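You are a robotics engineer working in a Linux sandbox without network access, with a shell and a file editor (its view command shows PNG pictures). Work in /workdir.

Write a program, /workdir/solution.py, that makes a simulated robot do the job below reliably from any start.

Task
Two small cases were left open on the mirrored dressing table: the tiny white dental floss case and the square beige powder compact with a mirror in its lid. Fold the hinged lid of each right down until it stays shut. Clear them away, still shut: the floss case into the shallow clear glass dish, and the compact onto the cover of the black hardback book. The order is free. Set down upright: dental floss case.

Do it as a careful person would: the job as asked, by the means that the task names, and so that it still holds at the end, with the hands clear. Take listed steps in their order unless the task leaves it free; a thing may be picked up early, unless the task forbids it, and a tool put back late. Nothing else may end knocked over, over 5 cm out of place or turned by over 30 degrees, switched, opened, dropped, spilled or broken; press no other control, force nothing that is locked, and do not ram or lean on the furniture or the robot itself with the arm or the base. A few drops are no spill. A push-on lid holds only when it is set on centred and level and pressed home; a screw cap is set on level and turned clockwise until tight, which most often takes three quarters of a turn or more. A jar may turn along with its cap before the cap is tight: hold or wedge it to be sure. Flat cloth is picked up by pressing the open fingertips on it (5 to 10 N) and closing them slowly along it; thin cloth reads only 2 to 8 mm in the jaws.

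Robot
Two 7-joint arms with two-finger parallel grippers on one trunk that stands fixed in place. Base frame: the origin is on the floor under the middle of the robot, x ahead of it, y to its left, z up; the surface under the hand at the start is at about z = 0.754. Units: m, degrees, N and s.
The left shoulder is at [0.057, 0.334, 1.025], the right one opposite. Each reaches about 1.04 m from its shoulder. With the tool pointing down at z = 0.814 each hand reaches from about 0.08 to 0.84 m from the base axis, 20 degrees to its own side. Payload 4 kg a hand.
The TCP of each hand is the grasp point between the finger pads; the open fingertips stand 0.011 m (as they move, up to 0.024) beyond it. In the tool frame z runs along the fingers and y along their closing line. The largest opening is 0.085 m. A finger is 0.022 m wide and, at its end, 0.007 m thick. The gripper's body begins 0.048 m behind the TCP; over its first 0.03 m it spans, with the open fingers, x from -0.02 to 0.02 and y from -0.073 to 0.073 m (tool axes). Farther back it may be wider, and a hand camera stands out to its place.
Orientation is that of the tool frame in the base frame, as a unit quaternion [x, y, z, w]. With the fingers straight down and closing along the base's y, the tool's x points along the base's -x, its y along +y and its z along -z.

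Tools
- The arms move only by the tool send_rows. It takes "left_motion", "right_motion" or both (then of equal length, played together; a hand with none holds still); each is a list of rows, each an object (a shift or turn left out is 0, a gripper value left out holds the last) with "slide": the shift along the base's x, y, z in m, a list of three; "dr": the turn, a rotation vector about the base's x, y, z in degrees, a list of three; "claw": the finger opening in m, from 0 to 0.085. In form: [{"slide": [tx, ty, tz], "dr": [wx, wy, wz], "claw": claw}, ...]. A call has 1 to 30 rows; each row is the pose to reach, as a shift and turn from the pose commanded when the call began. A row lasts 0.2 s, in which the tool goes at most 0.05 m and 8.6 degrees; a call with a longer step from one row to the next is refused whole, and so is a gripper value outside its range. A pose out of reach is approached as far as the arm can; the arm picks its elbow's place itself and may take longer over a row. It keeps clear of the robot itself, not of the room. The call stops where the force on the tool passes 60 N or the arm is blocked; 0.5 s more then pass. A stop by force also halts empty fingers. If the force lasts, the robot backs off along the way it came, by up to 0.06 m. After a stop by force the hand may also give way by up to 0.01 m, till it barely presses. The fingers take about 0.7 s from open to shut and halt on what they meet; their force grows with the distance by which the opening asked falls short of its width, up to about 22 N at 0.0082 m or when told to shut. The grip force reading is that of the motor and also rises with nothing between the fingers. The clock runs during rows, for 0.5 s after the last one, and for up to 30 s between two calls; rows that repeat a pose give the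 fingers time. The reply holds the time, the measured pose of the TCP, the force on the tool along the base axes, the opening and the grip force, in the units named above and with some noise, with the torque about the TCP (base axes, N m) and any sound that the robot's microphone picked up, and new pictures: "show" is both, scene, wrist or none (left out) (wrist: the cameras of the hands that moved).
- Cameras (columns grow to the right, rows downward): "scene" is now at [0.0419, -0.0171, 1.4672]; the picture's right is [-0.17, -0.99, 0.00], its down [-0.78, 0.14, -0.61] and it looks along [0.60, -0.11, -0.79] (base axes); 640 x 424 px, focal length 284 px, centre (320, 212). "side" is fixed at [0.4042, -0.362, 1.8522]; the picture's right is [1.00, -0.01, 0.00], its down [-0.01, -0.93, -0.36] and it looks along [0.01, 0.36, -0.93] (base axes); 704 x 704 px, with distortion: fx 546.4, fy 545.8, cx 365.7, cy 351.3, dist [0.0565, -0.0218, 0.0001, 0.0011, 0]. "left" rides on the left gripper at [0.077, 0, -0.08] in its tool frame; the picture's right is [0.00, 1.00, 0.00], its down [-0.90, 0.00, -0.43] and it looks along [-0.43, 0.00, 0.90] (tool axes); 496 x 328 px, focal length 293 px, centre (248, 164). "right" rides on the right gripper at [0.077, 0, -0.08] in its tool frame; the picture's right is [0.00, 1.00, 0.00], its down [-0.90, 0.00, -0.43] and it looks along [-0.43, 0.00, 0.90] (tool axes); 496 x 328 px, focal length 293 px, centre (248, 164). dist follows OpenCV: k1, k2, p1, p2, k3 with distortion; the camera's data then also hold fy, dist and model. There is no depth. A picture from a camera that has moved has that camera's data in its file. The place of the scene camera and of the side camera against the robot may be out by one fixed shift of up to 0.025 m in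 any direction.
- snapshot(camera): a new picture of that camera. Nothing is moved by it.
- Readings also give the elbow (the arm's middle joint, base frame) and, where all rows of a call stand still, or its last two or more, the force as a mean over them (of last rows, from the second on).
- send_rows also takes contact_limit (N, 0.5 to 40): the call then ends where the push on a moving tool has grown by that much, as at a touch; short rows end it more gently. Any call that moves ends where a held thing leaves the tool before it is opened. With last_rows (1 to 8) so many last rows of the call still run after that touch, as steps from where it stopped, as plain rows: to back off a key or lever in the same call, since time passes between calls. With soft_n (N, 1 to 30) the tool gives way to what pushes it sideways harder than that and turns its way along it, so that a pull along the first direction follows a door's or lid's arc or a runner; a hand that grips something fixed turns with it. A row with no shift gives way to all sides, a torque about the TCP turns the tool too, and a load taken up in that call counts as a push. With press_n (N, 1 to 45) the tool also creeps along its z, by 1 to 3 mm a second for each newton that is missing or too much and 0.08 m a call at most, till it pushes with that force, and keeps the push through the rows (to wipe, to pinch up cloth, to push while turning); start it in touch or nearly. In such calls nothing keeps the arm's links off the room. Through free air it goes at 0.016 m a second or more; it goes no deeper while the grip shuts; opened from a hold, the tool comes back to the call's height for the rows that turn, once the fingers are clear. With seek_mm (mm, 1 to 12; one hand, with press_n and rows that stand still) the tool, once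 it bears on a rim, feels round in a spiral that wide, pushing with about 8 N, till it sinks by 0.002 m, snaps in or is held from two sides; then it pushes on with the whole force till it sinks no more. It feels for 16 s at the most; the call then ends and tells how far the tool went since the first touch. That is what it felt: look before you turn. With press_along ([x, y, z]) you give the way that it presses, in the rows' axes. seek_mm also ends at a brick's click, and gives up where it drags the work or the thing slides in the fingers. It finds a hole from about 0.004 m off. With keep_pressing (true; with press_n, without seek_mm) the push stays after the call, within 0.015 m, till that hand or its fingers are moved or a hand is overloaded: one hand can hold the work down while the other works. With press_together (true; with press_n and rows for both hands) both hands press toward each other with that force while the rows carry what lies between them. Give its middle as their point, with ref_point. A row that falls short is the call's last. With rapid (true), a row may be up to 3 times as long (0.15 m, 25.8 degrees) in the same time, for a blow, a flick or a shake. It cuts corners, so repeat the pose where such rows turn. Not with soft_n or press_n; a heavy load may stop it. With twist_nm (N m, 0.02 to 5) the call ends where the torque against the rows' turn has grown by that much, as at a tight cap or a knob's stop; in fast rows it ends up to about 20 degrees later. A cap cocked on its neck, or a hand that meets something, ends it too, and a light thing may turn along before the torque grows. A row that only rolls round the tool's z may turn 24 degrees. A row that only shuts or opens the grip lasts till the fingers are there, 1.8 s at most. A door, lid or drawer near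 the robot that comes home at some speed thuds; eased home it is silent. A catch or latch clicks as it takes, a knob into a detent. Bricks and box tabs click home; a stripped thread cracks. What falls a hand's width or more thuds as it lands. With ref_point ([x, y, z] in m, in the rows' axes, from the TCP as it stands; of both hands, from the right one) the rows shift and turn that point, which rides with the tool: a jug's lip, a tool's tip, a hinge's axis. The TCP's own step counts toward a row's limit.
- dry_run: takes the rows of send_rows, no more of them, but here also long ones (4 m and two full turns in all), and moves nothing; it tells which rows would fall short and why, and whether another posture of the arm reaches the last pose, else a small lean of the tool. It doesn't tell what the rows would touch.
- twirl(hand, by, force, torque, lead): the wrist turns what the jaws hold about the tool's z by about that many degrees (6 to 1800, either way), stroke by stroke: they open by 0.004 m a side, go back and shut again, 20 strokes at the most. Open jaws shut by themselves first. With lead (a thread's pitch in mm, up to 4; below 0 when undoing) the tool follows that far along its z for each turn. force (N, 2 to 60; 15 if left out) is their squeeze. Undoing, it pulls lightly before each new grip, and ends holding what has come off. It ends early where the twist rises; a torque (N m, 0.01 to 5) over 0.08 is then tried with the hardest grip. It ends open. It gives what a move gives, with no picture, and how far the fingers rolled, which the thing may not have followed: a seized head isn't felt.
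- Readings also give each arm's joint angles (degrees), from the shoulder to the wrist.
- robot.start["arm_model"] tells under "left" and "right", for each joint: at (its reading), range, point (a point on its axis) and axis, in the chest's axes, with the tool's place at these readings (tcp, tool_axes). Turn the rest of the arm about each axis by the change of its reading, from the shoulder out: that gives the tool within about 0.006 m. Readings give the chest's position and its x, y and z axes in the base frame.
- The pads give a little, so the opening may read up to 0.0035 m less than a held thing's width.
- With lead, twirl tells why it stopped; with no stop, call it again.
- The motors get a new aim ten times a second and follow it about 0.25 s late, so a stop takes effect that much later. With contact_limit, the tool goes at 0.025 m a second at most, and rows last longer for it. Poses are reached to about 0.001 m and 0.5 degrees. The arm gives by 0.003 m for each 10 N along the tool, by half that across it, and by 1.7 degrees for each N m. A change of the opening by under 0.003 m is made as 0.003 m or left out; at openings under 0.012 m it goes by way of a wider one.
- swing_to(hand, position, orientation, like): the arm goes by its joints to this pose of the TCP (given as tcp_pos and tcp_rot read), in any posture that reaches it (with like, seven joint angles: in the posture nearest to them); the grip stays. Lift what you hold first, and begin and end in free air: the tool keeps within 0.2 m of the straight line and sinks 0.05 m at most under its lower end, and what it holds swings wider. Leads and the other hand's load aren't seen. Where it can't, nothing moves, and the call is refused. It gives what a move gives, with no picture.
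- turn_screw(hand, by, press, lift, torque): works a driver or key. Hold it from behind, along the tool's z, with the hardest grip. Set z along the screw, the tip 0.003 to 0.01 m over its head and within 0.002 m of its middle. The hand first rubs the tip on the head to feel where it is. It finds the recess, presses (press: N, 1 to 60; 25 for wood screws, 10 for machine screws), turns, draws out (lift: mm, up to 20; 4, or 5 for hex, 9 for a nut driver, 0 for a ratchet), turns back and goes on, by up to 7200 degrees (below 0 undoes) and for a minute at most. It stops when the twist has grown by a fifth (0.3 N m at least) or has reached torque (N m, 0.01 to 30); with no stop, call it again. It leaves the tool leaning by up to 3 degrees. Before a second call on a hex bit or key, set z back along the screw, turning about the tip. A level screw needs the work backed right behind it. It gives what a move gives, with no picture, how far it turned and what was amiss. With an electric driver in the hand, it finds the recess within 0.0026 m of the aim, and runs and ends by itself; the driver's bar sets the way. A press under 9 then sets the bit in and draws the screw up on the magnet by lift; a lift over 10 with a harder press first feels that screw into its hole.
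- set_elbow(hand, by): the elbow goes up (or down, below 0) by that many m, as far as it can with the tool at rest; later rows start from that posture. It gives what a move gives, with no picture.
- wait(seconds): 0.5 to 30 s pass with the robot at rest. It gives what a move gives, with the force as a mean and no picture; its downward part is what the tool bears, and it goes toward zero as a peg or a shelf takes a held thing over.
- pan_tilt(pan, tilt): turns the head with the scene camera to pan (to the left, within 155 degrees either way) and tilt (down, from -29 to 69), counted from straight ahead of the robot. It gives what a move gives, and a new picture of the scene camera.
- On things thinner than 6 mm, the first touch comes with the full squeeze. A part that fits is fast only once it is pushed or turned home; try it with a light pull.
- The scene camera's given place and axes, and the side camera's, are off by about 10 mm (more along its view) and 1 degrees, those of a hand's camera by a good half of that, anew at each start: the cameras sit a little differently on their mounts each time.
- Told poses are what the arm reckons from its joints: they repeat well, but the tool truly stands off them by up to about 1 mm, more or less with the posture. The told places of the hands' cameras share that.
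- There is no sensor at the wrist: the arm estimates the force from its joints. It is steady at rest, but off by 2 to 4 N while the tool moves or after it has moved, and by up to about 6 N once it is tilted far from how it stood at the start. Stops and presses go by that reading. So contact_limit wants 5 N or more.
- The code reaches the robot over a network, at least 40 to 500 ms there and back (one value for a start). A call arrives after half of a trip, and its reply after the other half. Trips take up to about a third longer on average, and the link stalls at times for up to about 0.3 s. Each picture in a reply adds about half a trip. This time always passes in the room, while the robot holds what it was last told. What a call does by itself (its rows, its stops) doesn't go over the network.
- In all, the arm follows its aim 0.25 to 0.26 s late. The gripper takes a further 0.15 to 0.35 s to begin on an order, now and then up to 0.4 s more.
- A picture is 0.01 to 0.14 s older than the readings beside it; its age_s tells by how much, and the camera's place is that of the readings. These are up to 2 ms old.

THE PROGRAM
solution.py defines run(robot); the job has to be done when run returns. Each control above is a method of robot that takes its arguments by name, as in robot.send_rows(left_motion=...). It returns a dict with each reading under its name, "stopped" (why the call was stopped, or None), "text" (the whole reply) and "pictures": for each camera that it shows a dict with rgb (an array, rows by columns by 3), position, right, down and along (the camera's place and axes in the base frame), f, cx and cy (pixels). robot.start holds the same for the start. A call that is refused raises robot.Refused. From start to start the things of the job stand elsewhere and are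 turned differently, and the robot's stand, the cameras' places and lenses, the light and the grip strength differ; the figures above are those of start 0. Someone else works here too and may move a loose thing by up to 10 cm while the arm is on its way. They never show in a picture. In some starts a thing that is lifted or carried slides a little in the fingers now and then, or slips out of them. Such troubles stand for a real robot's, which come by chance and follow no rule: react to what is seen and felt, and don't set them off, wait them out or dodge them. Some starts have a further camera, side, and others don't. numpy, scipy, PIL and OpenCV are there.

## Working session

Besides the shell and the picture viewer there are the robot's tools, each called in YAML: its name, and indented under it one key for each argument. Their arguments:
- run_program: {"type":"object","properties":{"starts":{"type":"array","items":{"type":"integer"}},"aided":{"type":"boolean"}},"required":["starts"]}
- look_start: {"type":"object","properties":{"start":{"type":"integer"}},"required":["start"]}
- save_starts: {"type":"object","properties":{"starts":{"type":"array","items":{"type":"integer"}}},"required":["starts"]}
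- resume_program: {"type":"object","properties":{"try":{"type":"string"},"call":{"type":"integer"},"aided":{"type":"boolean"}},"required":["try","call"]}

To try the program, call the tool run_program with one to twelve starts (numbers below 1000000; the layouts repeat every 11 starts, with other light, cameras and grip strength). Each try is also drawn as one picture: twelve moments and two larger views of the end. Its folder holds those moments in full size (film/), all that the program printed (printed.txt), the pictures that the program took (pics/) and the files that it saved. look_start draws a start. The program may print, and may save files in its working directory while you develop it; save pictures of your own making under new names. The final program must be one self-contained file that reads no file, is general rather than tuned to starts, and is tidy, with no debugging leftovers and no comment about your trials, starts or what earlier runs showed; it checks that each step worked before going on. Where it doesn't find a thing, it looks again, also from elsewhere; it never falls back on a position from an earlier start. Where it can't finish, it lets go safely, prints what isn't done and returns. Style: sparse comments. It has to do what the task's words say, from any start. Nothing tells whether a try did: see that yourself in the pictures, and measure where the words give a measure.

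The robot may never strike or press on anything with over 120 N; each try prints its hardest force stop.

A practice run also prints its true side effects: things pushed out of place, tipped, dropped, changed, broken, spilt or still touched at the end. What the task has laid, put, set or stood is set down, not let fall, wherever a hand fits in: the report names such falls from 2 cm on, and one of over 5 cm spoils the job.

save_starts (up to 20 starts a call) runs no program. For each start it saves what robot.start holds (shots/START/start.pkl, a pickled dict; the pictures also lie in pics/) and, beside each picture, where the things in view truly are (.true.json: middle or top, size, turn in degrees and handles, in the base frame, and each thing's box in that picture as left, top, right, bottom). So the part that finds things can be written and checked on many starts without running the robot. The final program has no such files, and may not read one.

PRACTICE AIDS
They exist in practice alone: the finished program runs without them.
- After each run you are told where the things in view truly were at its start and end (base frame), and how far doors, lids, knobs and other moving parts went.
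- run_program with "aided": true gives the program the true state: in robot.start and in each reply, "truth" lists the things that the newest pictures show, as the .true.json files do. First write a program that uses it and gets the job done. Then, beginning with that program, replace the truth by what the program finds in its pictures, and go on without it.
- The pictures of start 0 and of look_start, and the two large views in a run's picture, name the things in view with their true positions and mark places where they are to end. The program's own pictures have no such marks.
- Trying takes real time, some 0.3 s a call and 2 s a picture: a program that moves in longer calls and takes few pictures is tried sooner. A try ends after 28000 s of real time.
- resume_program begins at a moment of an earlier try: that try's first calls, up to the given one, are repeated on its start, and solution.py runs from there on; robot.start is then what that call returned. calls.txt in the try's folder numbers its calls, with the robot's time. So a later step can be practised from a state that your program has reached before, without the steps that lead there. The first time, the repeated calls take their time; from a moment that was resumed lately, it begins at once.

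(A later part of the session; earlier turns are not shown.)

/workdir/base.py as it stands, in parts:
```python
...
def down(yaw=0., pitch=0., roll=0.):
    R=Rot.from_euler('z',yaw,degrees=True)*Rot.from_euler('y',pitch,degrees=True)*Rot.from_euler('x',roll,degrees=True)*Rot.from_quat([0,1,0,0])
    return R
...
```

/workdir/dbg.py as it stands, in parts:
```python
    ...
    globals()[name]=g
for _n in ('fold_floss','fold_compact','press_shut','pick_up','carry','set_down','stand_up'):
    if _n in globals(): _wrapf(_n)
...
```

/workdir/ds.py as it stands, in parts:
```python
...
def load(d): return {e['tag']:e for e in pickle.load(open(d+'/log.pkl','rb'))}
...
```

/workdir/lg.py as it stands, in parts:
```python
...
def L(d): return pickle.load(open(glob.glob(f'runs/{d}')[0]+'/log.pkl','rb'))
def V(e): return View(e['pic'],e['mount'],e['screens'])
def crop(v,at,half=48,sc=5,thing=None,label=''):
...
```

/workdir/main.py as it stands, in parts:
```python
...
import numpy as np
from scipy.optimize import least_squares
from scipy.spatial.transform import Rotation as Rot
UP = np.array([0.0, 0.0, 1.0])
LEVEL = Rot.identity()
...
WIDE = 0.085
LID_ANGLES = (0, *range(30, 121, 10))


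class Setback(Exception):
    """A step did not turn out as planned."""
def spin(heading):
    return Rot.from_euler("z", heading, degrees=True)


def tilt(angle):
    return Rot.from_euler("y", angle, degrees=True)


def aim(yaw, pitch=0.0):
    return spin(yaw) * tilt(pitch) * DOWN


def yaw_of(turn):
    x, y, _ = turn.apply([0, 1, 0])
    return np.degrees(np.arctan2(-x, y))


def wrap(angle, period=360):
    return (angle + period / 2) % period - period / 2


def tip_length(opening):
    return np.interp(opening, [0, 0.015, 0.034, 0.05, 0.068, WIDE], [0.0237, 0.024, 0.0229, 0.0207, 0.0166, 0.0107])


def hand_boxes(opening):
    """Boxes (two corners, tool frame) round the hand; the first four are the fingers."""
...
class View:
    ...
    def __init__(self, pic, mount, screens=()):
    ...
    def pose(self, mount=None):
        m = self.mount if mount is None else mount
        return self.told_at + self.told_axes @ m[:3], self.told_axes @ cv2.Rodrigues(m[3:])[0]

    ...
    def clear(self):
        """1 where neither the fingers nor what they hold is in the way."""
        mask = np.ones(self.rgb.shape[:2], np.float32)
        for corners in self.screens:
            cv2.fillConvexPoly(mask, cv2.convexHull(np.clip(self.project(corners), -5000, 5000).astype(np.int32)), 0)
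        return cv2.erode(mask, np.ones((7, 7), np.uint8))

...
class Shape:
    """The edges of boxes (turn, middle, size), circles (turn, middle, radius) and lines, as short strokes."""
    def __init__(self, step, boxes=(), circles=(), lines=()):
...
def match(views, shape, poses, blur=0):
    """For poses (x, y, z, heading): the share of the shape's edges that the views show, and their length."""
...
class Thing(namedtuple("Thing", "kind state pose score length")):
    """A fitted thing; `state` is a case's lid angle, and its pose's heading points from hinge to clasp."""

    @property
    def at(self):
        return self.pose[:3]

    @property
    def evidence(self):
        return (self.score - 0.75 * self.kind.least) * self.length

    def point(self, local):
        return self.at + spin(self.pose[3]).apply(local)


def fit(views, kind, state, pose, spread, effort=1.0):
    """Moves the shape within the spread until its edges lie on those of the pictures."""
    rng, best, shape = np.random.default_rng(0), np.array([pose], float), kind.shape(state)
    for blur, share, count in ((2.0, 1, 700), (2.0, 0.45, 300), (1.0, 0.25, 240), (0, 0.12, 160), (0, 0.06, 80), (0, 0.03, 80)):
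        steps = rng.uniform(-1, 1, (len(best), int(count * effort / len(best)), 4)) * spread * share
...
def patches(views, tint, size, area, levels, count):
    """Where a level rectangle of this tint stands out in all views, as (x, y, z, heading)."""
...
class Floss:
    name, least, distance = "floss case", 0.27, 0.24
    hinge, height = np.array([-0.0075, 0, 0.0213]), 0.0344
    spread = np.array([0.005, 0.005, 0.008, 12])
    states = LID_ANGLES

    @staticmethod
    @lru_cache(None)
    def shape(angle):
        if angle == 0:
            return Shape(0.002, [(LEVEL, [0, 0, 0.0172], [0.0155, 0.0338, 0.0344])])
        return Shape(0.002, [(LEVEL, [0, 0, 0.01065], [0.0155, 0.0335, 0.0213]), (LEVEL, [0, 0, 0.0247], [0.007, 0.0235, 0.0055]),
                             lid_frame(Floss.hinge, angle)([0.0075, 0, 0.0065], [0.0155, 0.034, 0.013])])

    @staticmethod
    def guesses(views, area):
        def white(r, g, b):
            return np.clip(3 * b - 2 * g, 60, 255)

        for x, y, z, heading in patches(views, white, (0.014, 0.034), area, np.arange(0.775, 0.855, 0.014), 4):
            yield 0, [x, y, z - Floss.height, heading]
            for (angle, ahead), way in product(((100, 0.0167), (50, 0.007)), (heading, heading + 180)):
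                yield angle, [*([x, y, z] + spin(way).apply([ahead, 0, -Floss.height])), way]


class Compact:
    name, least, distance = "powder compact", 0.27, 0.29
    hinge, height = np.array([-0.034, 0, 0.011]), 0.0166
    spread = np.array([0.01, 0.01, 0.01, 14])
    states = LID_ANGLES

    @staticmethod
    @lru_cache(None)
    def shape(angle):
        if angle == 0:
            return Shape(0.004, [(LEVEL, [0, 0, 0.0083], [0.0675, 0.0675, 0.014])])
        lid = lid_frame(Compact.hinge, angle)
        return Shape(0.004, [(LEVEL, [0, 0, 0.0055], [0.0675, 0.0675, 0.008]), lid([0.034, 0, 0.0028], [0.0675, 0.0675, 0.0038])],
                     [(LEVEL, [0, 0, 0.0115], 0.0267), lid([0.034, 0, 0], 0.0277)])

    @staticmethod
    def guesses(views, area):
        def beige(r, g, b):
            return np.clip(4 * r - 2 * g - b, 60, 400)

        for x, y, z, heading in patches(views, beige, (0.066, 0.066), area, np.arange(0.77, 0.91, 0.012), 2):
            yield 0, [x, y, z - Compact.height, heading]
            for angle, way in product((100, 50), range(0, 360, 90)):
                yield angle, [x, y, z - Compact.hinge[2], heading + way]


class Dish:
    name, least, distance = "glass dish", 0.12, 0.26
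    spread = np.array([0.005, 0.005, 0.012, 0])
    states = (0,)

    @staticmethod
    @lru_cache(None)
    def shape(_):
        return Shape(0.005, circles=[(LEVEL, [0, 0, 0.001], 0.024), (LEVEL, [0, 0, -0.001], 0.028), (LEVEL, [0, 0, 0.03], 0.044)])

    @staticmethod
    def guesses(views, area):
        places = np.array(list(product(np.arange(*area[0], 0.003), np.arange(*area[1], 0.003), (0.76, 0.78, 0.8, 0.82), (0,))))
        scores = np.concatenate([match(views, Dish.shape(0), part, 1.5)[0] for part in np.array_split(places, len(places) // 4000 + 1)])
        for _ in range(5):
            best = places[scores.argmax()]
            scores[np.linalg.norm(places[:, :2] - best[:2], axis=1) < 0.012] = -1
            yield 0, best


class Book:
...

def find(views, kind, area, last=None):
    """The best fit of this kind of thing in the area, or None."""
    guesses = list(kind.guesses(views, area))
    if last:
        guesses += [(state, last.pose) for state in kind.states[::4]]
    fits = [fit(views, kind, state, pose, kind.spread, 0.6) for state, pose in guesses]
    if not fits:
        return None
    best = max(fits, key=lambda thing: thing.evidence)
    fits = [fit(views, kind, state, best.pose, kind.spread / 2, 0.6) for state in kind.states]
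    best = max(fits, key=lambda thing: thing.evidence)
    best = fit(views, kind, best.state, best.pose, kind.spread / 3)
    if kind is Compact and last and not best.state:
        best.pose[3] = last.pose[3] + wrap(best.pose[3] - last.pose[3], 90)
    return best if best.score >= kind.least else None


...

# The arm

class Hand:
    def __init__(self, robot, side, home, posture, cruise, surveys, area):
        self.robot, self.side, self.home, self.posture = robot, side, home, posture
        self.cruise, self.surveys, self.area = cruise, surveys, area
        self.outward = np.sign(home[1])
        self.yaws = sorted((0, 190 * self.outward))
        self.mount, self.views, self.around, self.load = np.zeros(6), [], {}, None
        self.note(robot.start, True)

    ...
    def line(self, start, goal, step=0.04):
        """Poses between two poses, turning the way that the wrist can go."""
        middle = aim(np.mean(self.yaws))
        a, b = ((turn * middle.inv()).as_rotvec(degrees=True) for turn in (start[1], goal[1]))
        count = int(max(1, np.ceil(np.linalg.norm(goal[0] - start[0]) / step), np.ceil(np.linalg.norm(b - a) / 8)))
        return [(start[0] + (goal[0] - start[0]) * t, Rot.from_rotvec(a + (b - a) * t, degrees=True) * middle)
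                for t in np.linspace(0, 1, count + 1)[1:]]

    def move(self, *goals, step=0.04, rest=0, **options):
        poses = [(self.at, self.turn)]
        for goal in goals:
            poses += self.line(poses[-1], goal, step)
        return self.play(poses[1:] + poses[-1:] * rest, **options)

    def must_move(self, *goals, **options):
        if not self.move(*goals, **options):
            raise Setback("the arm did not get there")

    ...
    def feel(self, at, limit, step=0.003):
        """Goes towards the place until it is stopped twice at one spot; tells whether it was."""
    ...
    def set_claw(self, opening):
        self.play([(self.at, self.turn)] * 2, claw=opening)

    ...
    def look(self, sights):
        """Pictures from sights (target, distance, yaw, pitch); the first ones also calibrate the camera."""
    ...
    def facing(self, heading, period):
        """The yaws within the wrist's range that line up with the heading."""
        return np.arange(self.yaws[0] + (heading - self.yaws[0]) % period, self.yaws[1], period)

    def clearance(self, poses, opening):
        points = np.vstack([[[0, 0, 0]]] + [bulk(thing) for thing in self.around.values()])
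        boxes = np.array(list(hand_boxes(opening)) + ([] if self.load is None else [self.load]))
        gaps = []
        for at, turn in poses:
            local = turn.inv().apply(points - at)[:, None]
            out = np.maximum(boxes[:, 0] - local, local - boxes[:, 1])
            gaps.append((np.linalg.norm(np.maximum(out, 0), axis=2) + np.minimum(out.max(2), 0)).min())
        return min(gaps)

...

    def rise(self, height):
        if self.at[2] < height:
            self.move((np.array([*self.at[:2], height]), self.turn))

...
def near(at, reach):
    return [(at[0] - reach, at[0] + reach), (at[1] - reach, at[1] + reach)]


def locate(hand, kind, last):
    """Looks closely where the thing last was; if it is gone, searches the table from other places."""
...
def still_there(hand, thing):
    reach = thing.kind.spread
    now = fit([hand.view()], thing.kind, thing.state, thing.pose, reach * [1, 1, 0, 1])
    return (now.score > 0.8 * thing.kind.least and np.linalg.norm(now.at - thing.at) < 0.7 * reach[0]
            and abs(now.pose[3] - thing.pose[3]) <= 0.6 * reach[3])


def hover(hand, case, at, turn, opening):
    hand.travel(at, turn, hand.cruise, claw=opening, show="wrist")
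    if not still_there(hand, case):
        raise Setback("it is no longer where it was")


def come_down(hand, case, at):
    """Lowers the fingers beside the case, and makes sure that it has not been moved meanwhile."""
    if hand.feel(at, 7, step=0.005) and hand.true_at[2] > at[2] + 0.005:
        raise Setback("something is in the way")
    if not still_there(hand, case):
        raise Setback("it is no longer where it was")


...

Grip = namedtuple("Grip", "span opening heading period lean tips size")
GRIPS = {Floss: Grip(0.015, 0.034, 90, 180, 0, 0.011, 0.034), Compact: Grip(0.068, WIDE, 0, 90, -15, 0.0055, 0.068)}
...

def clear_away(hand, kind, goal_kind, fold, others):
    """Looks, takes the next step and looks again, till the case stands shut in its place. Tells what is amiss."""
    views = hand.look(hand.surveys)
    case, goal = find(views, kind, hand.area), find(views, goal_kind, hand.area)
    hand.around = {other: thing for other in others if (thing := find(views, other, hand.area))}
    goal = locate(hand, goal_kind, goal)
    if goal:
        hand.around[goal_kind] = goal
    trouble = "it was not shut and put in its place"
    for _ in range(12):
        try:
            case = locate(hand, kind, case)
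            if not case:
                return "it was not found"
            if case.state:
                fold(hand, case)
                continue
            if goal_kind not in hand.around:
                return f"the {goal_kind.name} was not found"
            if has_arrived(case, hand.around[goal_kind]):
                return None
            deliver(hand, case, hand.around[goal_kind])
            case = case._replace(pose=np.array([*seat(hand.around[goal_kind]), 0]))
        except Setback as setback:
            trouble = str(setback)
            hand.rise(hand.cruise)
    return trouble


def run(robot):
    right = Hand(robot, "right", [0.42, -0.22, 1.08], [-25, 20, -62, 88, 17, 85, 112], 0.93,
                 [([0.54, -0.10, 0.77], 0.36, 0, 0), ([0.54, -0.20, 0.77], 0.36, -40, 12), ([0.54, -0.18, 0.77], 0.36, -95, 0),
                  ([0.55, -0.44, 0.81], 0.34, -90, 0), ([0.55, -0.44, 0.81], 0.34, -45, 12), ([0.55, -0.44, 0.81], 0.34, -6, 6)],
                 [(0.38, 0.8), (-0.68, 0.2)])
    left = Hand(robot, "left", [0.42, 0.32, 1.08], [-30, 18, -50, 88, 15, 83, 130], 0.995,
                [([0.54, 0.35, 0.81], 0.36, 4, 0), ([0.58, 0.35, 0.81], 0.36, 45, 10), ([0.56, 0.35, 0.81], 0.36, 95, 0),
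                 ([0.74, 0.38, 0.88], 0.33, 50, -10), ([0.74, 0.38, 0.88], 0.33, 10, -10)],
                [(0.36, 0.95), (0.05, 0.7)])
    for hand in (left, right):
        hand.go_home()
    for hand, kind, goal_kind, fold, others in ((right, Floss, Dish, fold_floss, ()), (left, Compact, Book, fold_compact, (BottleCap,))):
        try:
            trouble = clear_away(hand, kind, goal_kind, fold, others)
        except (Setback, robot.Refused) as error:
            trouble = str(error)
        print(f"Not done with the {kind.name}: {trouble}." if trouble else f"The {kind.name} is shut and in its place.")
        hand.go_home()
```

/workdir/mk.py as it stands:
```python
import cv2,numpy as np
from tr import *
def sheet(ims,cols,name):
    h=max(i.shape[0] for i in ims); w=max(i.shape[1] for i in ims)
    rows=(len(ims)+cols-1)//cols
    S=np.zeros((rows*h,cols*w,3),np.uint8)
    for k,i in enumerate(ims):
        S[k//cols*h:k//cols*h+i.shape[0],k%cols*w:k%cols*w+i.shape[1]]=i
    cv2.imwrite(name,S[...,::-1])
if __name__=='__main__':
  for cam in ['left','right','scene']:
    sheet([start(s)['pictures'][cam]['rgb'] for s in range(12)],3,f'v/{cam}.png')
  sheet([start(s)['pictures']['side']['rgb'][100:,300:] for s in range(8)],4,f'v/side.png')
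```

View /workdir/v/a.png

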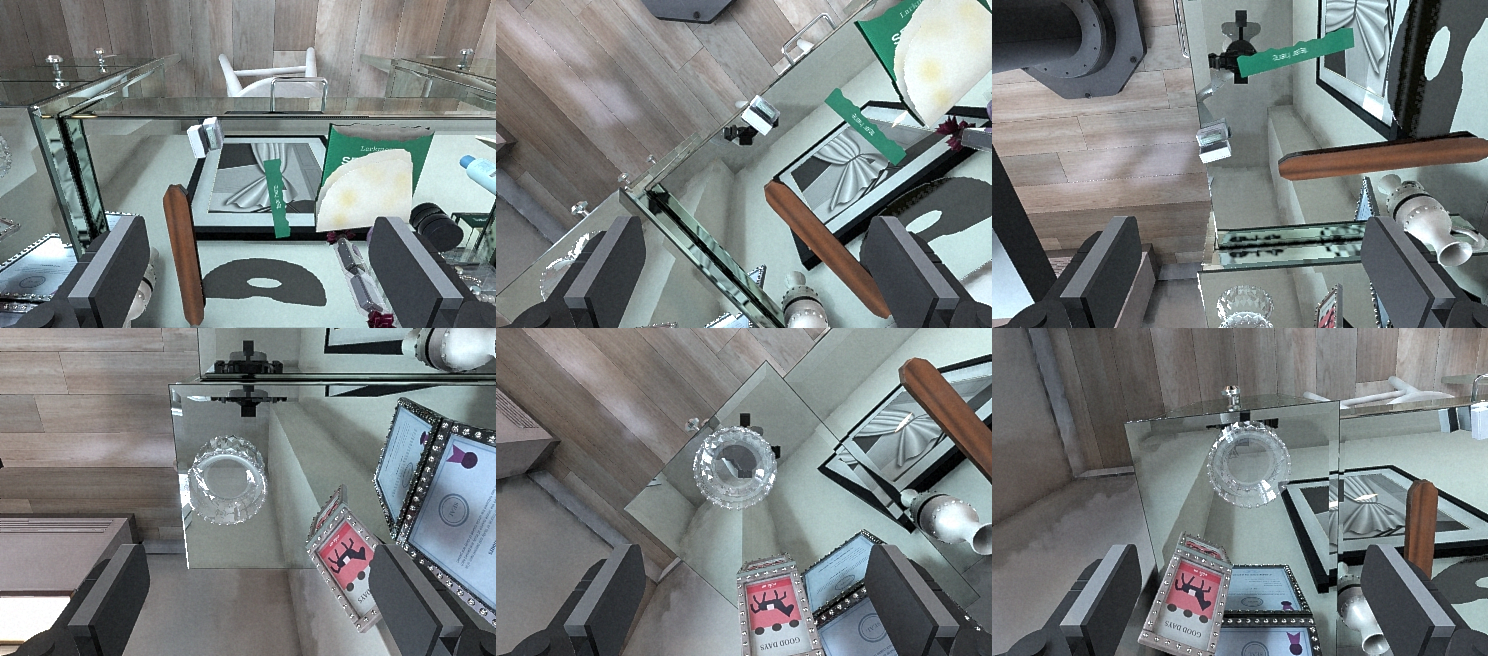

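```bash
cd /workdir && python3 - <<'EOF'
s=open('main.py').read()
def rep(a,b,n=1):
    global s
    assert s.count(a)==n,(a,s.count(a))
    s=s.replace(a,b)
def between(a,b,new):
    global s
    i=s.index(a); j=s.index(b,i)
    s=s[:i]+new+s[j:]
rep("LID_ANGLES = (0, *range(30, 121, 10))\n","SHUT, FALLEN = 0, -1\nLID_ANGLES = (SHUT, *range(30, 121, 10))\n")
rep('''    """A fitted thing; `state` is a case's lid angle, and its pose's heading points from hinge to clasp."""''',
'''    """A fitted thing. A case's state is its lid's angle, with the heading from hinge to clasp, or FALLEN, with that from foot to lid."""''')
rep('''    spread = np.array([0.005, 0.005, 0.008, 12])
    states = LID_ANGLES
''','''    spread = np.array([0.005, 0.005, 0.008, 12])
    states, turns = (*LID_ANGLES, FALLEN), range(0, 360, 90)
''')
rep('''        if angle == 0:
            return Shape(0.002, [(LEVEL, [0, 0, 0.0172], [0.0155, 0.0338, 0.0344])])
''','''        if angle == FALLEN:
            seam = [([x, -0.016, 0.0155], [x, 0.016, 0.0155]) for x in (0.0033, 0.0049)]
            return Shape(0.002, [(LEVEL, [0, 0, 0.00775], [0.0344, 0.0338, 0.0155])], lines=seam)
        if angle == SHUT:
            return Shape(0.002, [(LEVEL, [0, 0, 0.0172], [0.0155, 0.0338, 0.0344])])
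''')
rep('''            yield 0, [x, y, z - Floss.height, heading]
''','''            yield SHUT, [x, y, z - Floss.height, heading]
''')
rep('''                yield angle, [*([x, y, z] + spin(way).apply([ahead, 0, -Floss.height])), way]
''','''                yield angle, [*([x, y, z] + spin(way).apply([ahead, 0, -Floss.height])), way]
        for x, y, z, heading in patches(views, white, (0.034, 0.034), area, np.arange(0.77, 0.83, 0.012), 3):
            for way in range(0, 360, 90):
                yield FALLEN, [x, y, z - 0.0155, heading + way]
                yield 50, [x, y, z - 0.025, heading + way]
''')
rep('''    spread = np.array([0.01, 0.01, 0.01, 14])
    states = LID_ANGLES
''','''    spread = np.array([0.01, 0.01, 0.01, 14])
    states, turns = LID_ANGLES, range(0, 360, 90)
''')
rep('''        if angle == 0:
            return Shape(0.004''','''        if angle == SHUT:
            return Shape(0.004''')
rep('''        for x, y, z, heading in patches(views, beige, (0.066, 0.066), area, np.arange(0.77, 0.91, 0.012), 2):
            yield 0, [x, y, z - Compact.height, heading]
            for angle, way in product((100, 50), range(0, 360, 90)):
                yield angle, [x, y, z - Compact.hinge[2], heading + way]
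''','''        for x, y, z, _ in patches(views, beige, (0.066, 0.066), area, np.arange(0.77, 0.91, 0.012), 2):
            for heading in np.arange(0, 90, 22.5):
                yield SHUT, [x, y, z - Compact.height, heading]
                for way in Compact.turns:
                    yield 100, [x, y, z - Compact.hinge[2], heading + way]
''')
rep("    states = (0,)\n","    states = turns = (0,)\n",3)
between("def find(views","# The arm",'''class Step:
    """The edge of the raised part of the table that the dish stands on."""
    shape = Shape(0.005, lines=[([-0.1, 0, 0], [0.1, 0, 0])])


def find(views, kind, area, last=None):
    """The best fit of this kind of thing in the area, or None."""
    def best_of(guesses, spread):
        return max((fit(views, kind, state, pose, spread, 0.6) for state, pose in guesses), key=lambda thing: thing.evidence)

    some_states = {*kind.states[::4], kind.states[-1]}
    guesses = list(kind.guesses(views, area)) + [(state, last.pose) for state in some_states if last]
    if not guesses:
        return None
    best = best_of(guesses, kind.spread)
    best = best_of([(state, best.pose + [0, 0, 0, turn]) for state in some_states | {best.state} for turn in kind.turns], kind.spread)
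    best = best_of([(state, best.pose) for state in kind.states], kind.spread / 2)
    best = fit(views, kind, best.state, best.pose, kind.spread / 3)
    if kind is Compact and last and best.state == SHUT:
        best.pose[3] = last.pose[3] + wrap(best.pose[3] - last.pose[3], 90)
    return best if best.score >= kind.least else None


def find_step(views, case, dish):
    """Where it is not seen, the step is taken to be right beside the case."""
    nearest = case.at[1] - 0.04
    poses = np.array([[0.6, y, dish.at[2], turn] for y in np.arange(nearest, dish.at[1] - 0.3, -0.0005) for turn in range(-6, 7)])
    scores = match(views, Step.shape, poses)[0] * (poses[:, 1] > dish.at[1] + 0.03)
    return Thing(Step, 0, poses[scores.argmax()] if scores.max() > 0.42 else np.array([0.6, nearest, dish.at[2], 0]), scores.max(), 0.2)


def bulk(thing):
    """Points on the outside of something that the hand has to keep off."""
    if thing.kind is Step:
        section = [(0, z) for z in np.arange(0, -0.05, -0.008)] + [(y, 0) for y in np.arange(-0.015, -0.1, -0.015)]
        return thing.point([(x, y, z) for x in np.arange(-0.2, 0.15, 0.008) for y, z in section])
    if thing.kind is Book:
        steps = np.linspace(-0.55, 0.55, 15)
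        return thing.point([(a * Book.size[0], b * Book.size[1], z) for a, b, z in product(steps, steps, (0, -0.03, -0.06))])
    rings = [(0.044, 0.031)] if thing.kind is Dish else [(0.013 if z > -0.025 else 0.023, z) for z in np.arange(0, -0.15, -0.008)]
    return np.vstack([thing.point(spin(np.arange(0, 360, 10)).apply([radius, 0, z])) for radius, z in rings])


''')
rep("def __init__(self, robot, side, home, posture, cruise, surveys, area):","def __init__(self, robot, side, home, posture, yaws, cruise, clutter, surveys, area):")
rep('''        self.cruise, self.surveys, self.area = cruise, surveys, area
        self.outward = np.sign(home[1])
        self.yaws = sorted((0, 190 * self.outward))
''','''        self.yaws, self.cruise, self.clutter, self.surveys, self.area = yaws, cruise, clutter, surveys, area
        self.outward = np.sign(home[1])
''')
between("    def clearance(self","    def rise(self",'''    def clearances(self, places, turn, opening):
        """The gap between the hand, with its load, and the things around, at each of these places."""
        boxes = np.array(list(hand_boxes(opening)) + ([] if self.load is None else [self.load]))
        points = np.vstack([bulk(thing) for thing in self.around.values()] + [[[0, 0, 0]]])
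        axes = turn.as_matrix()
        local = (points @ axes - (np.array(places) @ axes)[:, None])[:, :, None]
        out = np.maximum(boxes[:, 0] - local, local - boxes[:, 1])
        return (np.linalg.norm(np.maximum(out, 0), axis=3) + np.minimum(out.max(3), 0)).min((1, 2))

    def choose(self, plans, opening):
        """Of plans (drawback, poses), the one that best keeps off the things around, also on the way down."""
        rated = []
        for drawback, poses in plans:
            gaps = [self.clearances(poses[0][0] + np.outer(np.arange(0, 0.12, 0.02), UP), poses[0][1], opening).min()]
            gaps += [self.clearances([at], turn, opening)[0] for at, turn in poses[::-3]]
            if min(gaps) > 0:
                rated.append((min(*gaps, 0.015) - drawback, poses))
        if not rated:
            raise Setback("there is no room for the hand")
        return max(rated, key=lambda plan: plan[0])[1]

''')
between("Grip = namedtuple","def run(robot)",'''Grip = namedtuple("Grip", "size opening lean tips")
ON_COMPACT = Grip((0.068, 0.068, 0.0166), WIDE, -15, (0, 0, 0.0055))
ON_FLOSS = Grip((0.034, 0.015, 0.0344), 0.03, 0, (0, 0, 0.008))
ON_FALLEN = Grip((0.034, 0.034, 0.0155), 0.05, 0, (0, 0, 0.004))
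BEFORE_RIGHTING = Grip((0.034, 0.034, 0.0155), 0.05, 55, (-0.0057, 0, 0.012))
AFTER_RIGHTING = Grip((0.0155, 0.034, 0.0344), 0.05, -35, (-0.0042, 0, 0.0115))


def holding(grip, at, yaw):
    """The tool's pose when it holds a case that rests at that place."""
    turn = aim(yaw, grip.lean)
    return at + spin(yaw).apply(grip.tips) - turn.apply([0, 0, tip_length(grip.size[1])]), turn


def press_down(hand, case, height, yaw):
    """Presses on the case with the shut fingertips, which brings the lid home; gives the case with its level as felt."""
    top = case.at + UP * (height + tip_length(0))
    hover(hand, case, top + UP * 0.015, aim(yaw), 0.0)
    touched = hand.feel(top - UP * 0.015, 10, step=0.002)
    error = hand.true_at[2] - top[2]
    hand.move((hand.at + UP * 0.025, hand.turn))
    if not touched or abs(error) > 0.006:
        raise Setback("the lid is not down")
    return case._replace(pose=case.pose + [0, 0, error, 0])


def pick_up(hand, case, grip, yaws):
    """Grips the case at the best of yaws (drawback, yaw); gives the place and the yaw that it had."""
    yaw = yaw_of(hand.choose([(drawback, [holding(grip, case.at, yaw)]) for drawback, yaw in yaws], grip.opening)[0][1])
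    case = press_down(hand, case, grip.size[2], yaw)
    at, turn = holding(grip, case.at, yaw)
    hand.must_move((at + UP * (grip.size[2] + 0.015), turn), claw=grip.opening, rest=4)
    come_down(hand, case, at)
    hand.set_claw(0.0)
    if not -0.003 < hand.opening - grip.size[1] < 0.007:
        hand.set_claw(grip.opening)
        raise Setback("it was not gripped")
    corners = np.array(list(product((-0.5, 0.5), (-0.5, 0.5), (0, 1)))) * grip.size
    local = turn.inv().apply(case.at + spin(yaw).apply(corners) - at)
    hand.load = np.array([local.min(0), local.max(0)])
    return case.at, yaw


def carry(hand, at, turn):
    """Carries the load there as low as the things around allow, so that it could not fall far."""
    levels = min(hand.at[2], at[2]) + np.arange(0, 0.25, 0.005)
    routes = []
    for bulge in (0, 0.04, 0.08, 0.12) if BottleCap in hand.around else (0,):
        places, turns = zip((hand.at, hand.turn), *hand.line((hand.at, hand.turn), (at, turn), 0.012))
        places = np.array(places)
        places[:, 1] += hand.outward * bulge * np.sin(np.linspace(0, np.pi, len(places)))
        heights = np.zeros(len(places))
        for i, (place, way) in enumerate(zip(places, turns)):
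            tight = hand.clearances([[*place[:2], z] for z in levels], way, hand.opening) < 0.018
            heights[i] = max(levels[tight].max(initial=0) + 0.005, levels[0] + hand.clutter)
        heights[[0, -1]] = np.maximum(heights[[0, -1]], (hand.at[2] + 0.015, at[2]))
        heights = maximum_filter1d(heights, 3)
        places[:, 2] = np.minimum(np.maximum.accumulate(heights), np.maximum.accumulate(heights[::-1])[::-1])
        routes.append((heights.max() + 0.05 * bulge, list(zip(places, turns))))
    hand.must_move(*min(routes, key=lambda route: route[0])[1], step=0.025, rest=1, show="wrist")


def set_down(hand, grip, at, yaw):
    """Lowers the load till it rests, and only then lets go."""
    if not hand.feel(holding(grip, at, yaw)[0] - UP * 0.02, 6):
        raise Setback("nothing is under it")
    hand.load = None
    hand.set_claw(grip.opening)


def put(hand, grip, at, yaw):
    carry(hand, *holding(grip, at + UP * 0.015, yaw))
    set_down(hand, grip, at, yaw)


def stand_up(hand, case, spot):
    """Lays the fallen case on the free spot with its lid towards the robot; from there, turns it upright."""
    amiss = wrap(180 - case.pose[3])
    if abs(amiss) > 20 or np.linalg.norm(case.at - spot) > 0.02:
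        yaws = hand.facing(case.pose[3], 90)
        _, yaw = pick_up(hand, case, ON_FALLEN, [(abs(yaw + amiss / 2 + 90) * 1e-4, yaw) for yaw in yaws])
        put(hand, ON_FALLEN, spot, np.clip(yaw + amiss, -250, hand.yaws[1]))
    else:
        at, yaw = pick_up(hand, case, BEFORE_RIGHTING, [(0, -180 - amiss)])
        hand.must_move((hand.at + UP * 0.03, hand.turn), holding(AFTER_RIGHTING, at + UP * 0.03, -10), step=0.015)
        set_down(hand, AFTER_RIGHTING, at, -10)


def seat(goal):
    return goal.at + UP * 0.005 if goal.kind is Dish else goal.at + [-0.008, 0.015, 0]


def has_arrived(case, goal):
    offset = spin(-goal.pose[3]).apply(case.at - goal.at)
    if goal.kind is Dish:
        return np.hypot(*offset[:2]) < 0.015 and abs(offset[2] - 0.005) < 0.012
    return (np.abs(offset[:2]) < np.array(Book.size) / 2 - 0.036).all() and abs(offset[2]) < 0.012


def deliver(hand, case, goal):
    grip, heading, period, last_yaw = (ON_FLOSS, case.pose[3] + 90, 180, -30) if case.kind is Floss else (ON_COMPACT, case.pose[3], 90, 15)
    yaws = [(abs(abs(yaw) - 40) * 2e-5 + abs(wrap(yaw - heading, 180)) * 4e-5, yaw) for yaw in hand.facing(heading, period)]
    origin = pick_up(hand, case, grip, yaws)
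    try:
        for _ in range(3):
            carry(hand, *holding(grip, seat(goal) + UP * 0.03, last_yaw))
            if still_there(hand, goal):
                return set_down(hand, grip, seat(goal), last_yaw)
            goal = locate(hand, goal.kind, goal)
            if not goal:
                break
            hand.around[goal.kind] = goal
        raise Setback("its place was not found again")
    except Setback:
        if hand.load is not None:
            put(hand, grip, *origin)
        raise


def clear_away(hand, kind, goal_kind, fold):
    """Looks, takes the next step and looks again, till the case stands shut in its place. Tells what is amiss."""
    views = hand.look(hand.surveys)
    case, goal = find(views, kind, hand.area), find(views, goal_kind, hand.area)
    goal = locate(hand, goal_kind, goal)
    case = case or locate(hand, kind, None)
    if not case:
        return "it was not found"
    spot = case.at
    if kind is Compact:
        obstacle = find(views, BottleCap, hand.area)
    else:
        obstacle = goal and find_step(views, case, goal)
    hand.around = {thing.kind: thing for thing in (goal, obstacle) if thing}
    trouble = "it was not shut and put in its place"
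    for _ in range(16):
        try:
            case = locate(hand, kind, case)
            if not case:
                return "it was not found"
            if case.state == FALLEN:
                stand_up(hand, case, spot)
            elif case.state != SHUT:
                fold(hand, case)
            elif goal_kind not in hand.around:
                return f"the {goal_kind.name} was not found"
            elif has_arrived(case, hand.around[goal_kind]):
                return None
            else:
                deliver(hand, case, hand.around[goal_kind])
        except Setback as setback:
            trouble = str(setback)
        if np.linalg.norm(hand.at[:2] - case.at[:2]) > 0.04:
            case = case._replace(pose=np.array([*hand.at[:2], hand.at[2] - 0.04, case.pose[3]]))
        hand.rise(hand.cruise)
    return trouble


''')
rep("[-25, 20, -62, 88, 17, 85, 112], 0.93,","[-25, 20, -62, 88, 17, 85, 112], (-200, 0), 0.93, 0.024,")
rep("[-30, 18, -50, 88, 15, 83, 130], 0.995,","[-30, 18, -50, 88, 15, 83, 130], (-45, 190), 0.995, 0.06,")
rep("for hand, kind, goal_kind, fold, others in ((right, Floss, Dish, fold_floss, ()), (left, Compact, Book, fold_compact, (BottleCap,))):","for hand, kind, goal_kind, fold in ((right, Floss, Dish, fold_floss), (left, Compact, Book, fold_compact)):")
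rep("clear_away(hand, kind, goal_kind, fold, others)","clear_away(hand, kind, goal_kind, fold)")
rep("from scipy.optimize","from scipy.ndimage import maximum_filter1d\nfrom scipy.optimize")
open('main.py','w').write(s)
EOF
sed -i "s/'press_shut'/'press_down'/" dbg.py
cat > t_log.py <<'EOF'
import re,sys,time
from lg import *
import main as M
np.set_printoptions(precision=1,suppress=True,linewidth=220)
def truth_of(T,K):
    t=T['dental floss case' if K is Floss else 'powder compact']; l=T['floss case lid' if K is Floss else 'powder compact lid']
    c=np.array(t['centre'])
    if K is Floss and t['tilt']>60 and t['tilt']<120:
        u=np.array(l['centre'])-c; h=np.degrees(np.arctan2(u[1],u[0])); h=t['yaw']+round((h-t['yaw'])/90)*90
        return -1,np.array([*(c+spin(h).apply([.0037,0,0]))[:2],t['foot_top_z'][0],h])
    return l['now'],np.array([*c[:2],t['foot_top_z'][0],t['yaw']-(90 if K is Floss else 0)])
if __name__=='__main__':
 only=sys.argv[1]
 for d in sys.argv[2:]:
  for dd in sorted(glob.glob('runs/'+d)):
    dd=dd[5:]; E=L(dd); seen={}
    for l in open(f'runs/{dd}/log.txt'):
        m=re.search(r'FIND (floss case|powder compact) (\[[\d, ]+\])',l)
        if not m or m[1][0] not in only: continue
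        idx=eval(m[2]); K=Floss if m[1][0]=='f' else Compact
        try: st,pose=truth_of(E[idx[-1]]['truth'],K)
        except KeyError: continue
        key=(K,len(idx),round(st),tuple(np.round(pose[:2]/.02)))
        seen[key]=seen.get(key,0)+1
        if seen[key]>2: continue
        vs=[V(E[i]) for i in idx]; t0=time.time()
        area=near(pose+[.02,-.02,0,0],.13) if len(idx)==3 else ([(0.38, 0.8), (-0.68, 0.2)] if K is Floss else [(0.36, 0.95), (0.05, 0.7)])
        b=find(vs,K,area)
        if b:
            e=(b.pose-pose)*[1e3,1e3,1e3,1]; e[3]=wrap(e[3],360 if b.state else (180 if K is Floss else 90))
            bad=abs(b.state-st)>8 or (b.state<0)!=(st<0) or np.abs(e[:2]).max()>3.5 or abs(e[2])>5 or abs(e[3])>5
        print(dd,K.name[0],idx[0],len(idx),round(st),b and f'{b.state} {b.score:.2f} {e}',f'{time.time()-t0:.1f}s','BAD' if not b or bad else '')
EOF
(python3 t_log.py f '012_*' > /tmp/f.txt &  python3 t_log.py p '012_*' > /tmp/p.txt; wait); cat /tmp/f.txt /tmp/p.txt
```

```text
012_start0 f 0 6 101 100 0.43 [ 0.  -0.7 -1.9  0.3] 3.9s 
012_start0 f 9 3 101 100 0.53 [-0.2 -0.7 -2.3  0.3] 1.6s 
012_start0 f 14 3 49 50 0.42 [-0.  -0.3 -1.1 -0.5] 1.6s 
012_start0 f 19 3 0 0 0.58 [-0.3 -0.  -2.   0.2] 1.4s 
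012_start0 f 25 3 0 0 0.53 [ 0.1 -0.1 -1.3 -0.2] 1.4s 
012_start1 f 0 6 101 100 0.44 [-0.6 -0.3  0.6 -0.4] 3.4s 
012_start1 f 9 3 101 100 0.48 [-0.8 -0.5 -0.2 -0.4] 1.2s 
012_start1 f 14 3 48 50 0.43 [-0.2  0.1 -1.8 -0.3] 1.4s 
012_start1 f 19 3 0 0 0.55 [-1.1  0.1 -0.3  0.8] 1.3s 
012_start1 f 24 3 -1 -1 0.50 [-0.9  1.  -3.3 -1.4] 1.4s 
012_start1 f 27 6 -1 -1 0.47 [-0.7  0.3 -2.6 -0.5] 3.6s 
012_start1 f 33 6 -1 -1 0.41 [-1.  -0.5 -3.  -0.4] 4.0s 
012_start2 f 0 6 101 100 0.41 [ 0.1 -0.6 -0.2  0.3] 3.6s 
012_start2 f 9 3 101 100 0.57 [ 0.4 -0.5  0.7 -0.1] 1.4s 
012_start2 f 14 3 49 50 0.53 [ 0.6 -0.4  0.8 -1.2] 1.4s 
012_start2 f 19 3 0 0 0.61 [ 0.5 -0.5  0.7  0.1] 1.2s 
012_start2 f 25 3 0 0 0.52 [ 0.6 -0.7  0.   0.9] 1.5s 
012_start3 f 0 6 101 100 0.40 [-0.  -1.3  1.1  0.1] 4.1s 
012_start3 f 9 3 101 100 0.58 [-0.5 -1.2  1.2 -0.2] 1.3s 
012_start3 f 14 3 48 50 0.58 [-0.5 -0.9  0.1  0.4] 1.5s 
012_start3 f 19 3 0 0 0.67 [ 0.4 -1.4  1.1 -0.6] 1.3s 
012_start3 f 25 3 0 0 0.58 [-0.5 -0.9  0.9 -0.2] 1.6s 
012_start4 f 0 6 101 100 0.48 [-0.7  0.3  0.1  0.7] 4.1s 
012_start4 f 9 3 101 100 0.59 [-0.6  0.2 -1.7  0.3] 1.5s 
012_start4 f 14 3 101 100 0.57 [-0.5  0.  -2.8  0.2] 1.4s 
012_start4 f 23 3 48 50 0.58 [ 0.6  0.6 -1.8 -0.2] 1.4s 
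012_start4 f 28 3 48 50 0.53 [ 0.4  0.7 -0.2 -0.5] 1.3s 
012_start4 f 33 3 0 0 0.57 [-0.8  0.9 -0.6 -0. ] 1.4s 
012_start4 f 39 3 0 0 0.59 [-0.4  0.4 -1.7  0.4] 1.7s 
012_start5 f 0 6 101 100 0.51 [-0.2  0.1  2.1 -0.5] 4.2s 
012_start5 f 9 3 101 100 0.53 [ 0.1 -0.1  2.3 -0.7] 1.7s 
012_start5 f 14 3 49 50 0.45 [ 0.5 -0.1  0.9 -1. ] 1.6s 
012_start5 f 18 3 49 50 0.48 [-0.3 -0.2  1.  -0.4] 1.6s 
012_start5 f 21 6 49 50 0.44 [-0.1  0.2  1.2 -0.5] 4.2s 
012_start5 f 27 3 49 50 0.44 [ -3.9 -14.4  -0.9 179.5] 1.7s BAD
012_start5 f 32 3 0 0 0.64 [ 0.1 -0.1  2.  -0.1] 1.8s 
012_start5 f 36 3 0 0 0.65 [-0.4 -0.1  1.3  0.2] 1.7s 
012_start5 f 45 3 -1 -1 0.53 [0.1 0.5 0.3 0.3] 1.3s 
012_start5 f 48 6 -1 -1 0.49 [-0.1  0.3  0.1  0.2] 3.8s 
012_start5 f 54 6 -1 -1 0.51 [-0.4  0.4  0.2  0.2] 4.1s 
012_start0 p 28 5 100 100 0.52 [ 1.   0.5 -0.7  0.2] 2.8s 
012_start0 p 36 3 100 100 0.52 [ 0.9  0.4 -0.1  0.8] 1.0s 
012_start0 p 41 3 0 0 0.53 [-0.1  0.8 -1.   0.8] 1.0s 
012_start0 p 47 3 0 50 0.39 [ 26.4   8.7 -49.3 -89.4] 1.5s BAD
012_start1 p 45 5 100 100 0.59 [-0.2 -1.  -0.  -0. ] 2.4s 
012_start1 p 53 3 100 100 0.63 [ 0.2 -0.7 -0.1 -0. ] 1.2s 
012_start1 p 58 3 0 0 0.66 [-0.7 -0.3 -0.9  0.3] 1.2s 
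012_start1 p 61 3 0 30 0.37 [ -0.2   5.9 -23.9 -89.3] 1.2s BAD
012_start2 p 28 5 100 100 0.60 [-0.3  0.6  0.  -0.1] 2.4s 
012_start2 p 36 3 100 100 0.62 [-0.6  0.6 -0.2 -0.1] 1.3s 
012_start2 p 41 3 100 100 0.58 [ 0.1  1.  -0.4  0.2] 1.3s 
012_start2 p 44 3 100 100 0.63 [-0.   0.8  0.6  0.2] 1.0s 
012_start2 p 49 3 0 0 0.62 [-1.2 -0.1  0.5 -0.2] 0.9s 
012_start2 p 55 3 0 0 0.72 [-0.8 -0.5  1.6 -0.2] 1.3s 
012_start3 p 28 5 100 100 0.51 [ 0.  -1.6 -0.1 -0.2] 2.3s 
012_start3 p 36 3 100 100 0.54 [ 0.  -1.8  0.4 -0.3] 1.0s 
012_start3 p 41 3 100 100 0.55 [ 0.4 -2.1 -0.4  0.3] 1.1s 
012_start3 p 44 3 100 100 0.56 [ 0.4 -1.9  0.1  0.4] 1.1s 
012_start4 p 42 5 100 100 0.58 [ 0.1  0.2  0.6 -0.1] 2.4s 
012_start4 p 50 3 100 100 0.58 [ 0.3  0.1 -0.1 -0.4] 1.4s 
012_start4 p 55 3 0 0 0.57 [-0.4  0.6  0.5 -0.2] 1.3s 
012_start4 p 61 3 0 0 0.74 [-0.3  0.   1.  -0.1] 1.2s 
012_start5 p 66 5 100 100 0.54 [ 1.3 -0.2 -1.   0.1] 2.3s 
012_start5 p 74 3 100 100 0.57 [ 1.1 -0.3 -0.8  0.4] 1.5s 
012_start5 p 79 3 0 0 0.65 [ 0.1 -0.7 -1.9  0.5] 1.6s 
012_start5 p 84 3 0 0 0.67 [-0.2 -0.1 -1.4  0.2] 1.5s 
012_start5 p 90 3 0 0 0.70 [ 0.2 -0.5  1.6 -0.2] 1.4s 
```

```bash
cd /workdir && python3 - <<'EOF'
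s=open('main.py').read()
def rep(a,b,n=1):
    global s
    assert s.count(a)==n,(a,s.count(a))
    s=s.replace(a,b)
rep("return (self.score - 0.75 * self.kind.least) * self.length","return self.score ** 3 * self.length")
rep('''    best = best_of([(state, best.pose + [0, 0, 0, turn]) for state in some_states | {best.state} for turn in kind.turns], kind.spread)
    best = best_of([(state, best.pose) for state in kind.states], kind.spread / 2)
''','''    best = best_of([best.recast(state, turn) for state in some_states | {best.state} for turn in kind.turns], kind.spread)
    best = best_of([best.recast(state, 0) for state in kind.states], kind.spread / 2)
''')
rep('''        return self.at + spin(self.pose[3]).apply(local)
''','''        return self.at + spin(self.pose[3]).apply(local)

    def recast(self, state, turn):
        """Another reading of the same sight, which leaves the most striking part where it is."""
        heading, anchor = self.pose[3] + turn, getattr(self.kind, "anchor", lambda _: np.zeros(3))
        return state, [*(self.point(anchor(self.state)) - spin(heading).apply(anchor(state))), heading]
''')
rep('''    @staticmethod
    def guesses(views, area):
        def white(''','''    @staticmethod
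    def anchor(angle):
        return [0, 0, 0.009] if angle == FALLEN else Floss.hinge + tilt(-angle).apply([0.0075, 0, 0.0065])

    @staticmethod
    def guesses(views, area):
        def white(''')
open('main.py','w').write(s)
s=open('t_log.py').read()
rep("        b=find(vs,K,area)\n","        ALL.clear(); b=find(vs,K,area); OUT.append((dd,K.name[0],idx,st,pose,list(ALL)))\n")
rep("if __name__=='__main__':\n","""ALL=[];OUT=[];_f=M.fit
def _g(*a,**k):
    t=_f(*a,**k); ALL.append((t.state,t.pose.copy(),t.score,t.length)); return t
if __name__=='__main__':
 M.fit=_g
""")
s+=" pickle.dump(OUT,open(f'/tmp/hyp_{only}.pkl','wb'))\n"
open('t_log.py','w').write(s)
EOF
cat > t_marg.py <<'EOF'
import pickle,numpy as np,sys
from main import wrap
for only in 'fp':
  O=pickle.load(open(f'/tmp/hyp_{only}.pkl','rb'))
  for pw in (2,3,4,5):
    R=[]
    for dd,k,idx,st,pose,A in O:
        good,bad=(0,None),(1e-9,None)
        for s,p,sc,ln in A:
            e=(p-pose)*[1e3,1e3,1e3,1]; e[3]=wrap(e[3],360 if s else (180 if k=='f' else 90))
            same=(s==-1 if st==-1 else s==0 if st<15 else s>0 and abs(s-st)<25) and np.abs(e[:2]).max()<7 and abs(e[3])<20
            ev=max(sc,0)**pw*ln
            if same and ev>good[0]: good=(ev,(s,round(float(sc),2)))
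            if not same and ev>bad[0]: bad=(ev,(s,round(float(sc),2),np.round(e).astype(int).tolist()))
        R.append((round(float(good[0]/bad[0]),2),dd[2:],idx[0],len(idx),round(st),good[1],bad[1]))
    R.sort(key=lambda r:r[0]); print(only,pw,[r[0] for r in R[:12]])
    if pw==4:
        for r in R[:8]: print('    ',r)
EOF
(python3 t_log.py f '012_*' '011_*' > /tmp/f.txt &  python3 t_log.py p '012_*' '011_*' > /tmp/p.txt; wait); grep -h BAD /tmp/f.txt /tmp/p.txt; python3 t_marg.py
```

```text
012_start0 p 47 3 0 50 0.39 [ 26.4   8.7 -49.3 -89.4] 1.4s BAD
012_start1 p 61 3 0 0 0.28 [-116.9   73.1   -8.7    2.4] 1.4s BAD
011_start0 p 38 3 0 30 0.41 [  1.7   4.6 -18.3 -90.1] 1.1s BAD
011_start0 p 43 3 0 30 0.27 [ -0.1   0.5 -16.9  89.1] 1.6s BAD
f 2 [1.23, 1.25, 1.39, 1.4, 1.41, 1.45, 1.5, 1.56, 1.57, 1.58, 1.6, 1.61]
f 3 [1.21, 1.44, 1.63, 1.69, 1.71, 1.8, 1.83, 1.88, 1.89, 1.9, 1.96, 1.96]
f 4 [1.19, 1.66, 1.76, 1.96, 2.09, 2.09, 2.13, 2.15, 2.32, 2.38, 2.45, 2.45]
     (1.19, '2_start1', 14, 3, 48, (50, 0.43), (50, 0.44, [-1, -15, -5, 180]))
     (1.66, '2_start0', 14, 3, 49, (50, 0.42), (50, 0.36, [-14, -4, 0, 178]))
     (1.76, '2_start5', 27, 3, 49, (50, 0.48), (50, 0.44, [-4, -14, -1, 180]))
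     (1.96, '2_start1', 24, 3, -1, (-1, 0.5), (50, 0.43, [-1, 1, -16, 0]))
     (2.09, '2_start5', 14, 3, 49, (50, 0.46), (50, 0.42, [3, -15, -1, 178]))
     (2.09, '1_start0', 13, 3, 48, (50, 0.48), (50, 0.39, [-14, -4, 1, 180]))
     (2.13, '2_start4', 14, 3, 101, (100, 0.57), (30, 0.51, [-10, 3, -5, 0]))
     (2.15, '2_start3', 9, 3, 101, (100, 0.58), (30, 0.51, [-4, 7, -2, 0]))
f 5 [1.17, 1.91, 1.91, 2.28, 2.32, 2.38, 2.44, 2.55, 2.99, 2.99, 3.06, 3.07]
p 2 [0.0, 0.45, 0.51, 0.88, 1.22, 1.27, 1.42, 1.47, 1.48, 1.57, 1.63, 1.69]
p 3 [0.0, 0.36, 0.48, 0.97, 1.55, 1.84, 1.95, 2.06, 2.21, 2.21, 2.23, 2.24]
p 4 [0.0, 0.29, 0.45, 1.01, 1.34, 1.65, 1.97, 2.13, 2.28, 2.37, 2.46, 2.5]
     (0.0, '2_start0', 47, 3, 0, None, (50, 0.39, [26, 9, -49, -89]))
     (0.29, '1_start0', 38, 3, 0, (0, 0.33), (30, 0.41, [2, 5, -18, -90]))
     (0.45, '1_start0', 43, 3, 0, (0, 0.26), (30, 0.27, [0, 0, -17, 89]))
     (1.01, '2_start1', 61, 3, 0, (0, 0.29), (0, 0.28, [-117, 73, -9, 2]))
     (1.34, '1_start9', 73, 5, 100, (100, 0.45), (0, 0.52, [1, -2, -5, 0]))
     (1.65, '2_start3', 41, 3, 100, (100, 0.56), (0, 0.62, [0, -2, -10, 0]))
     (1.97, '2_start5', 66, 5, 100, (100, 0.54), (0, 0.57, [3, -1, -14, 1]))
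     (2.13, '1_start9', 81, 3, 100, (100, 0.51), (0, 0.53, [0, -2, -5, 0]))
p 5 [0.0, 0.23, 0.42, 1.06, 1.16, 1.48, 1.89, 2.05, 2.2, 2.36, 2.43, 2.5]
```

```bash
cd /workdir && cat > /tmp/t.py <<'EOF'
import sys; sys.path.insert(0,'/workdir')
from t_log import *
np.set_printoptions(precision=1,suppress=True,linewidth=220)
ims=[]
for d,i in (('012_start0',47),('011_start0',38),('011_start0',43),('012_start1',61)):
    E=L(d); vs=[V(e) for e in E[i:i+3]]; st,pose=truth_of(E[i+2]['truth'],Compact)
    for g in list(Compact.guesses(vs,near(pose+[.02,-.02,0,0],.13)))[::20]: print(d,i,(np.array(g[1])-pose)[:3]*1e3)
    b=fit(vs,Compact,0,pose,Compact.spread); print('  true',b.score,(b.pose-pose)*[1e3,1e3,1e3,1])
    ims+=[crop(v,b.at+UP*.02,80,2) for v in vs[:3]]
sheet(ims,3,'v/a.png')
EOF
python3 /tmp/t.py
```

```text
012_start0 47 [ 44.   26.  -73.6]
012_start0 47 [143.  -84.  -49.6]
  true 0.68013537 [0.7 1.  0.7 0.2]
011_start0 38 [ 11.    4.  -46.6]
  true 0.5377711 [0.4 0.6 0.1 0.2]
011_start0 43 [ 11.    4.  -46.6]
011_start0 43 [ -44.  -139.    37.4]
  true 0.58490455 [0.3 0.5 0.3 0.1]
012_start1 61 [  0.    4.  -46.6]
012_start1 61 [-110.    59.     1.4]
  true 0.68504304 [-1.  -0.5 -0.2  0.4]
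```

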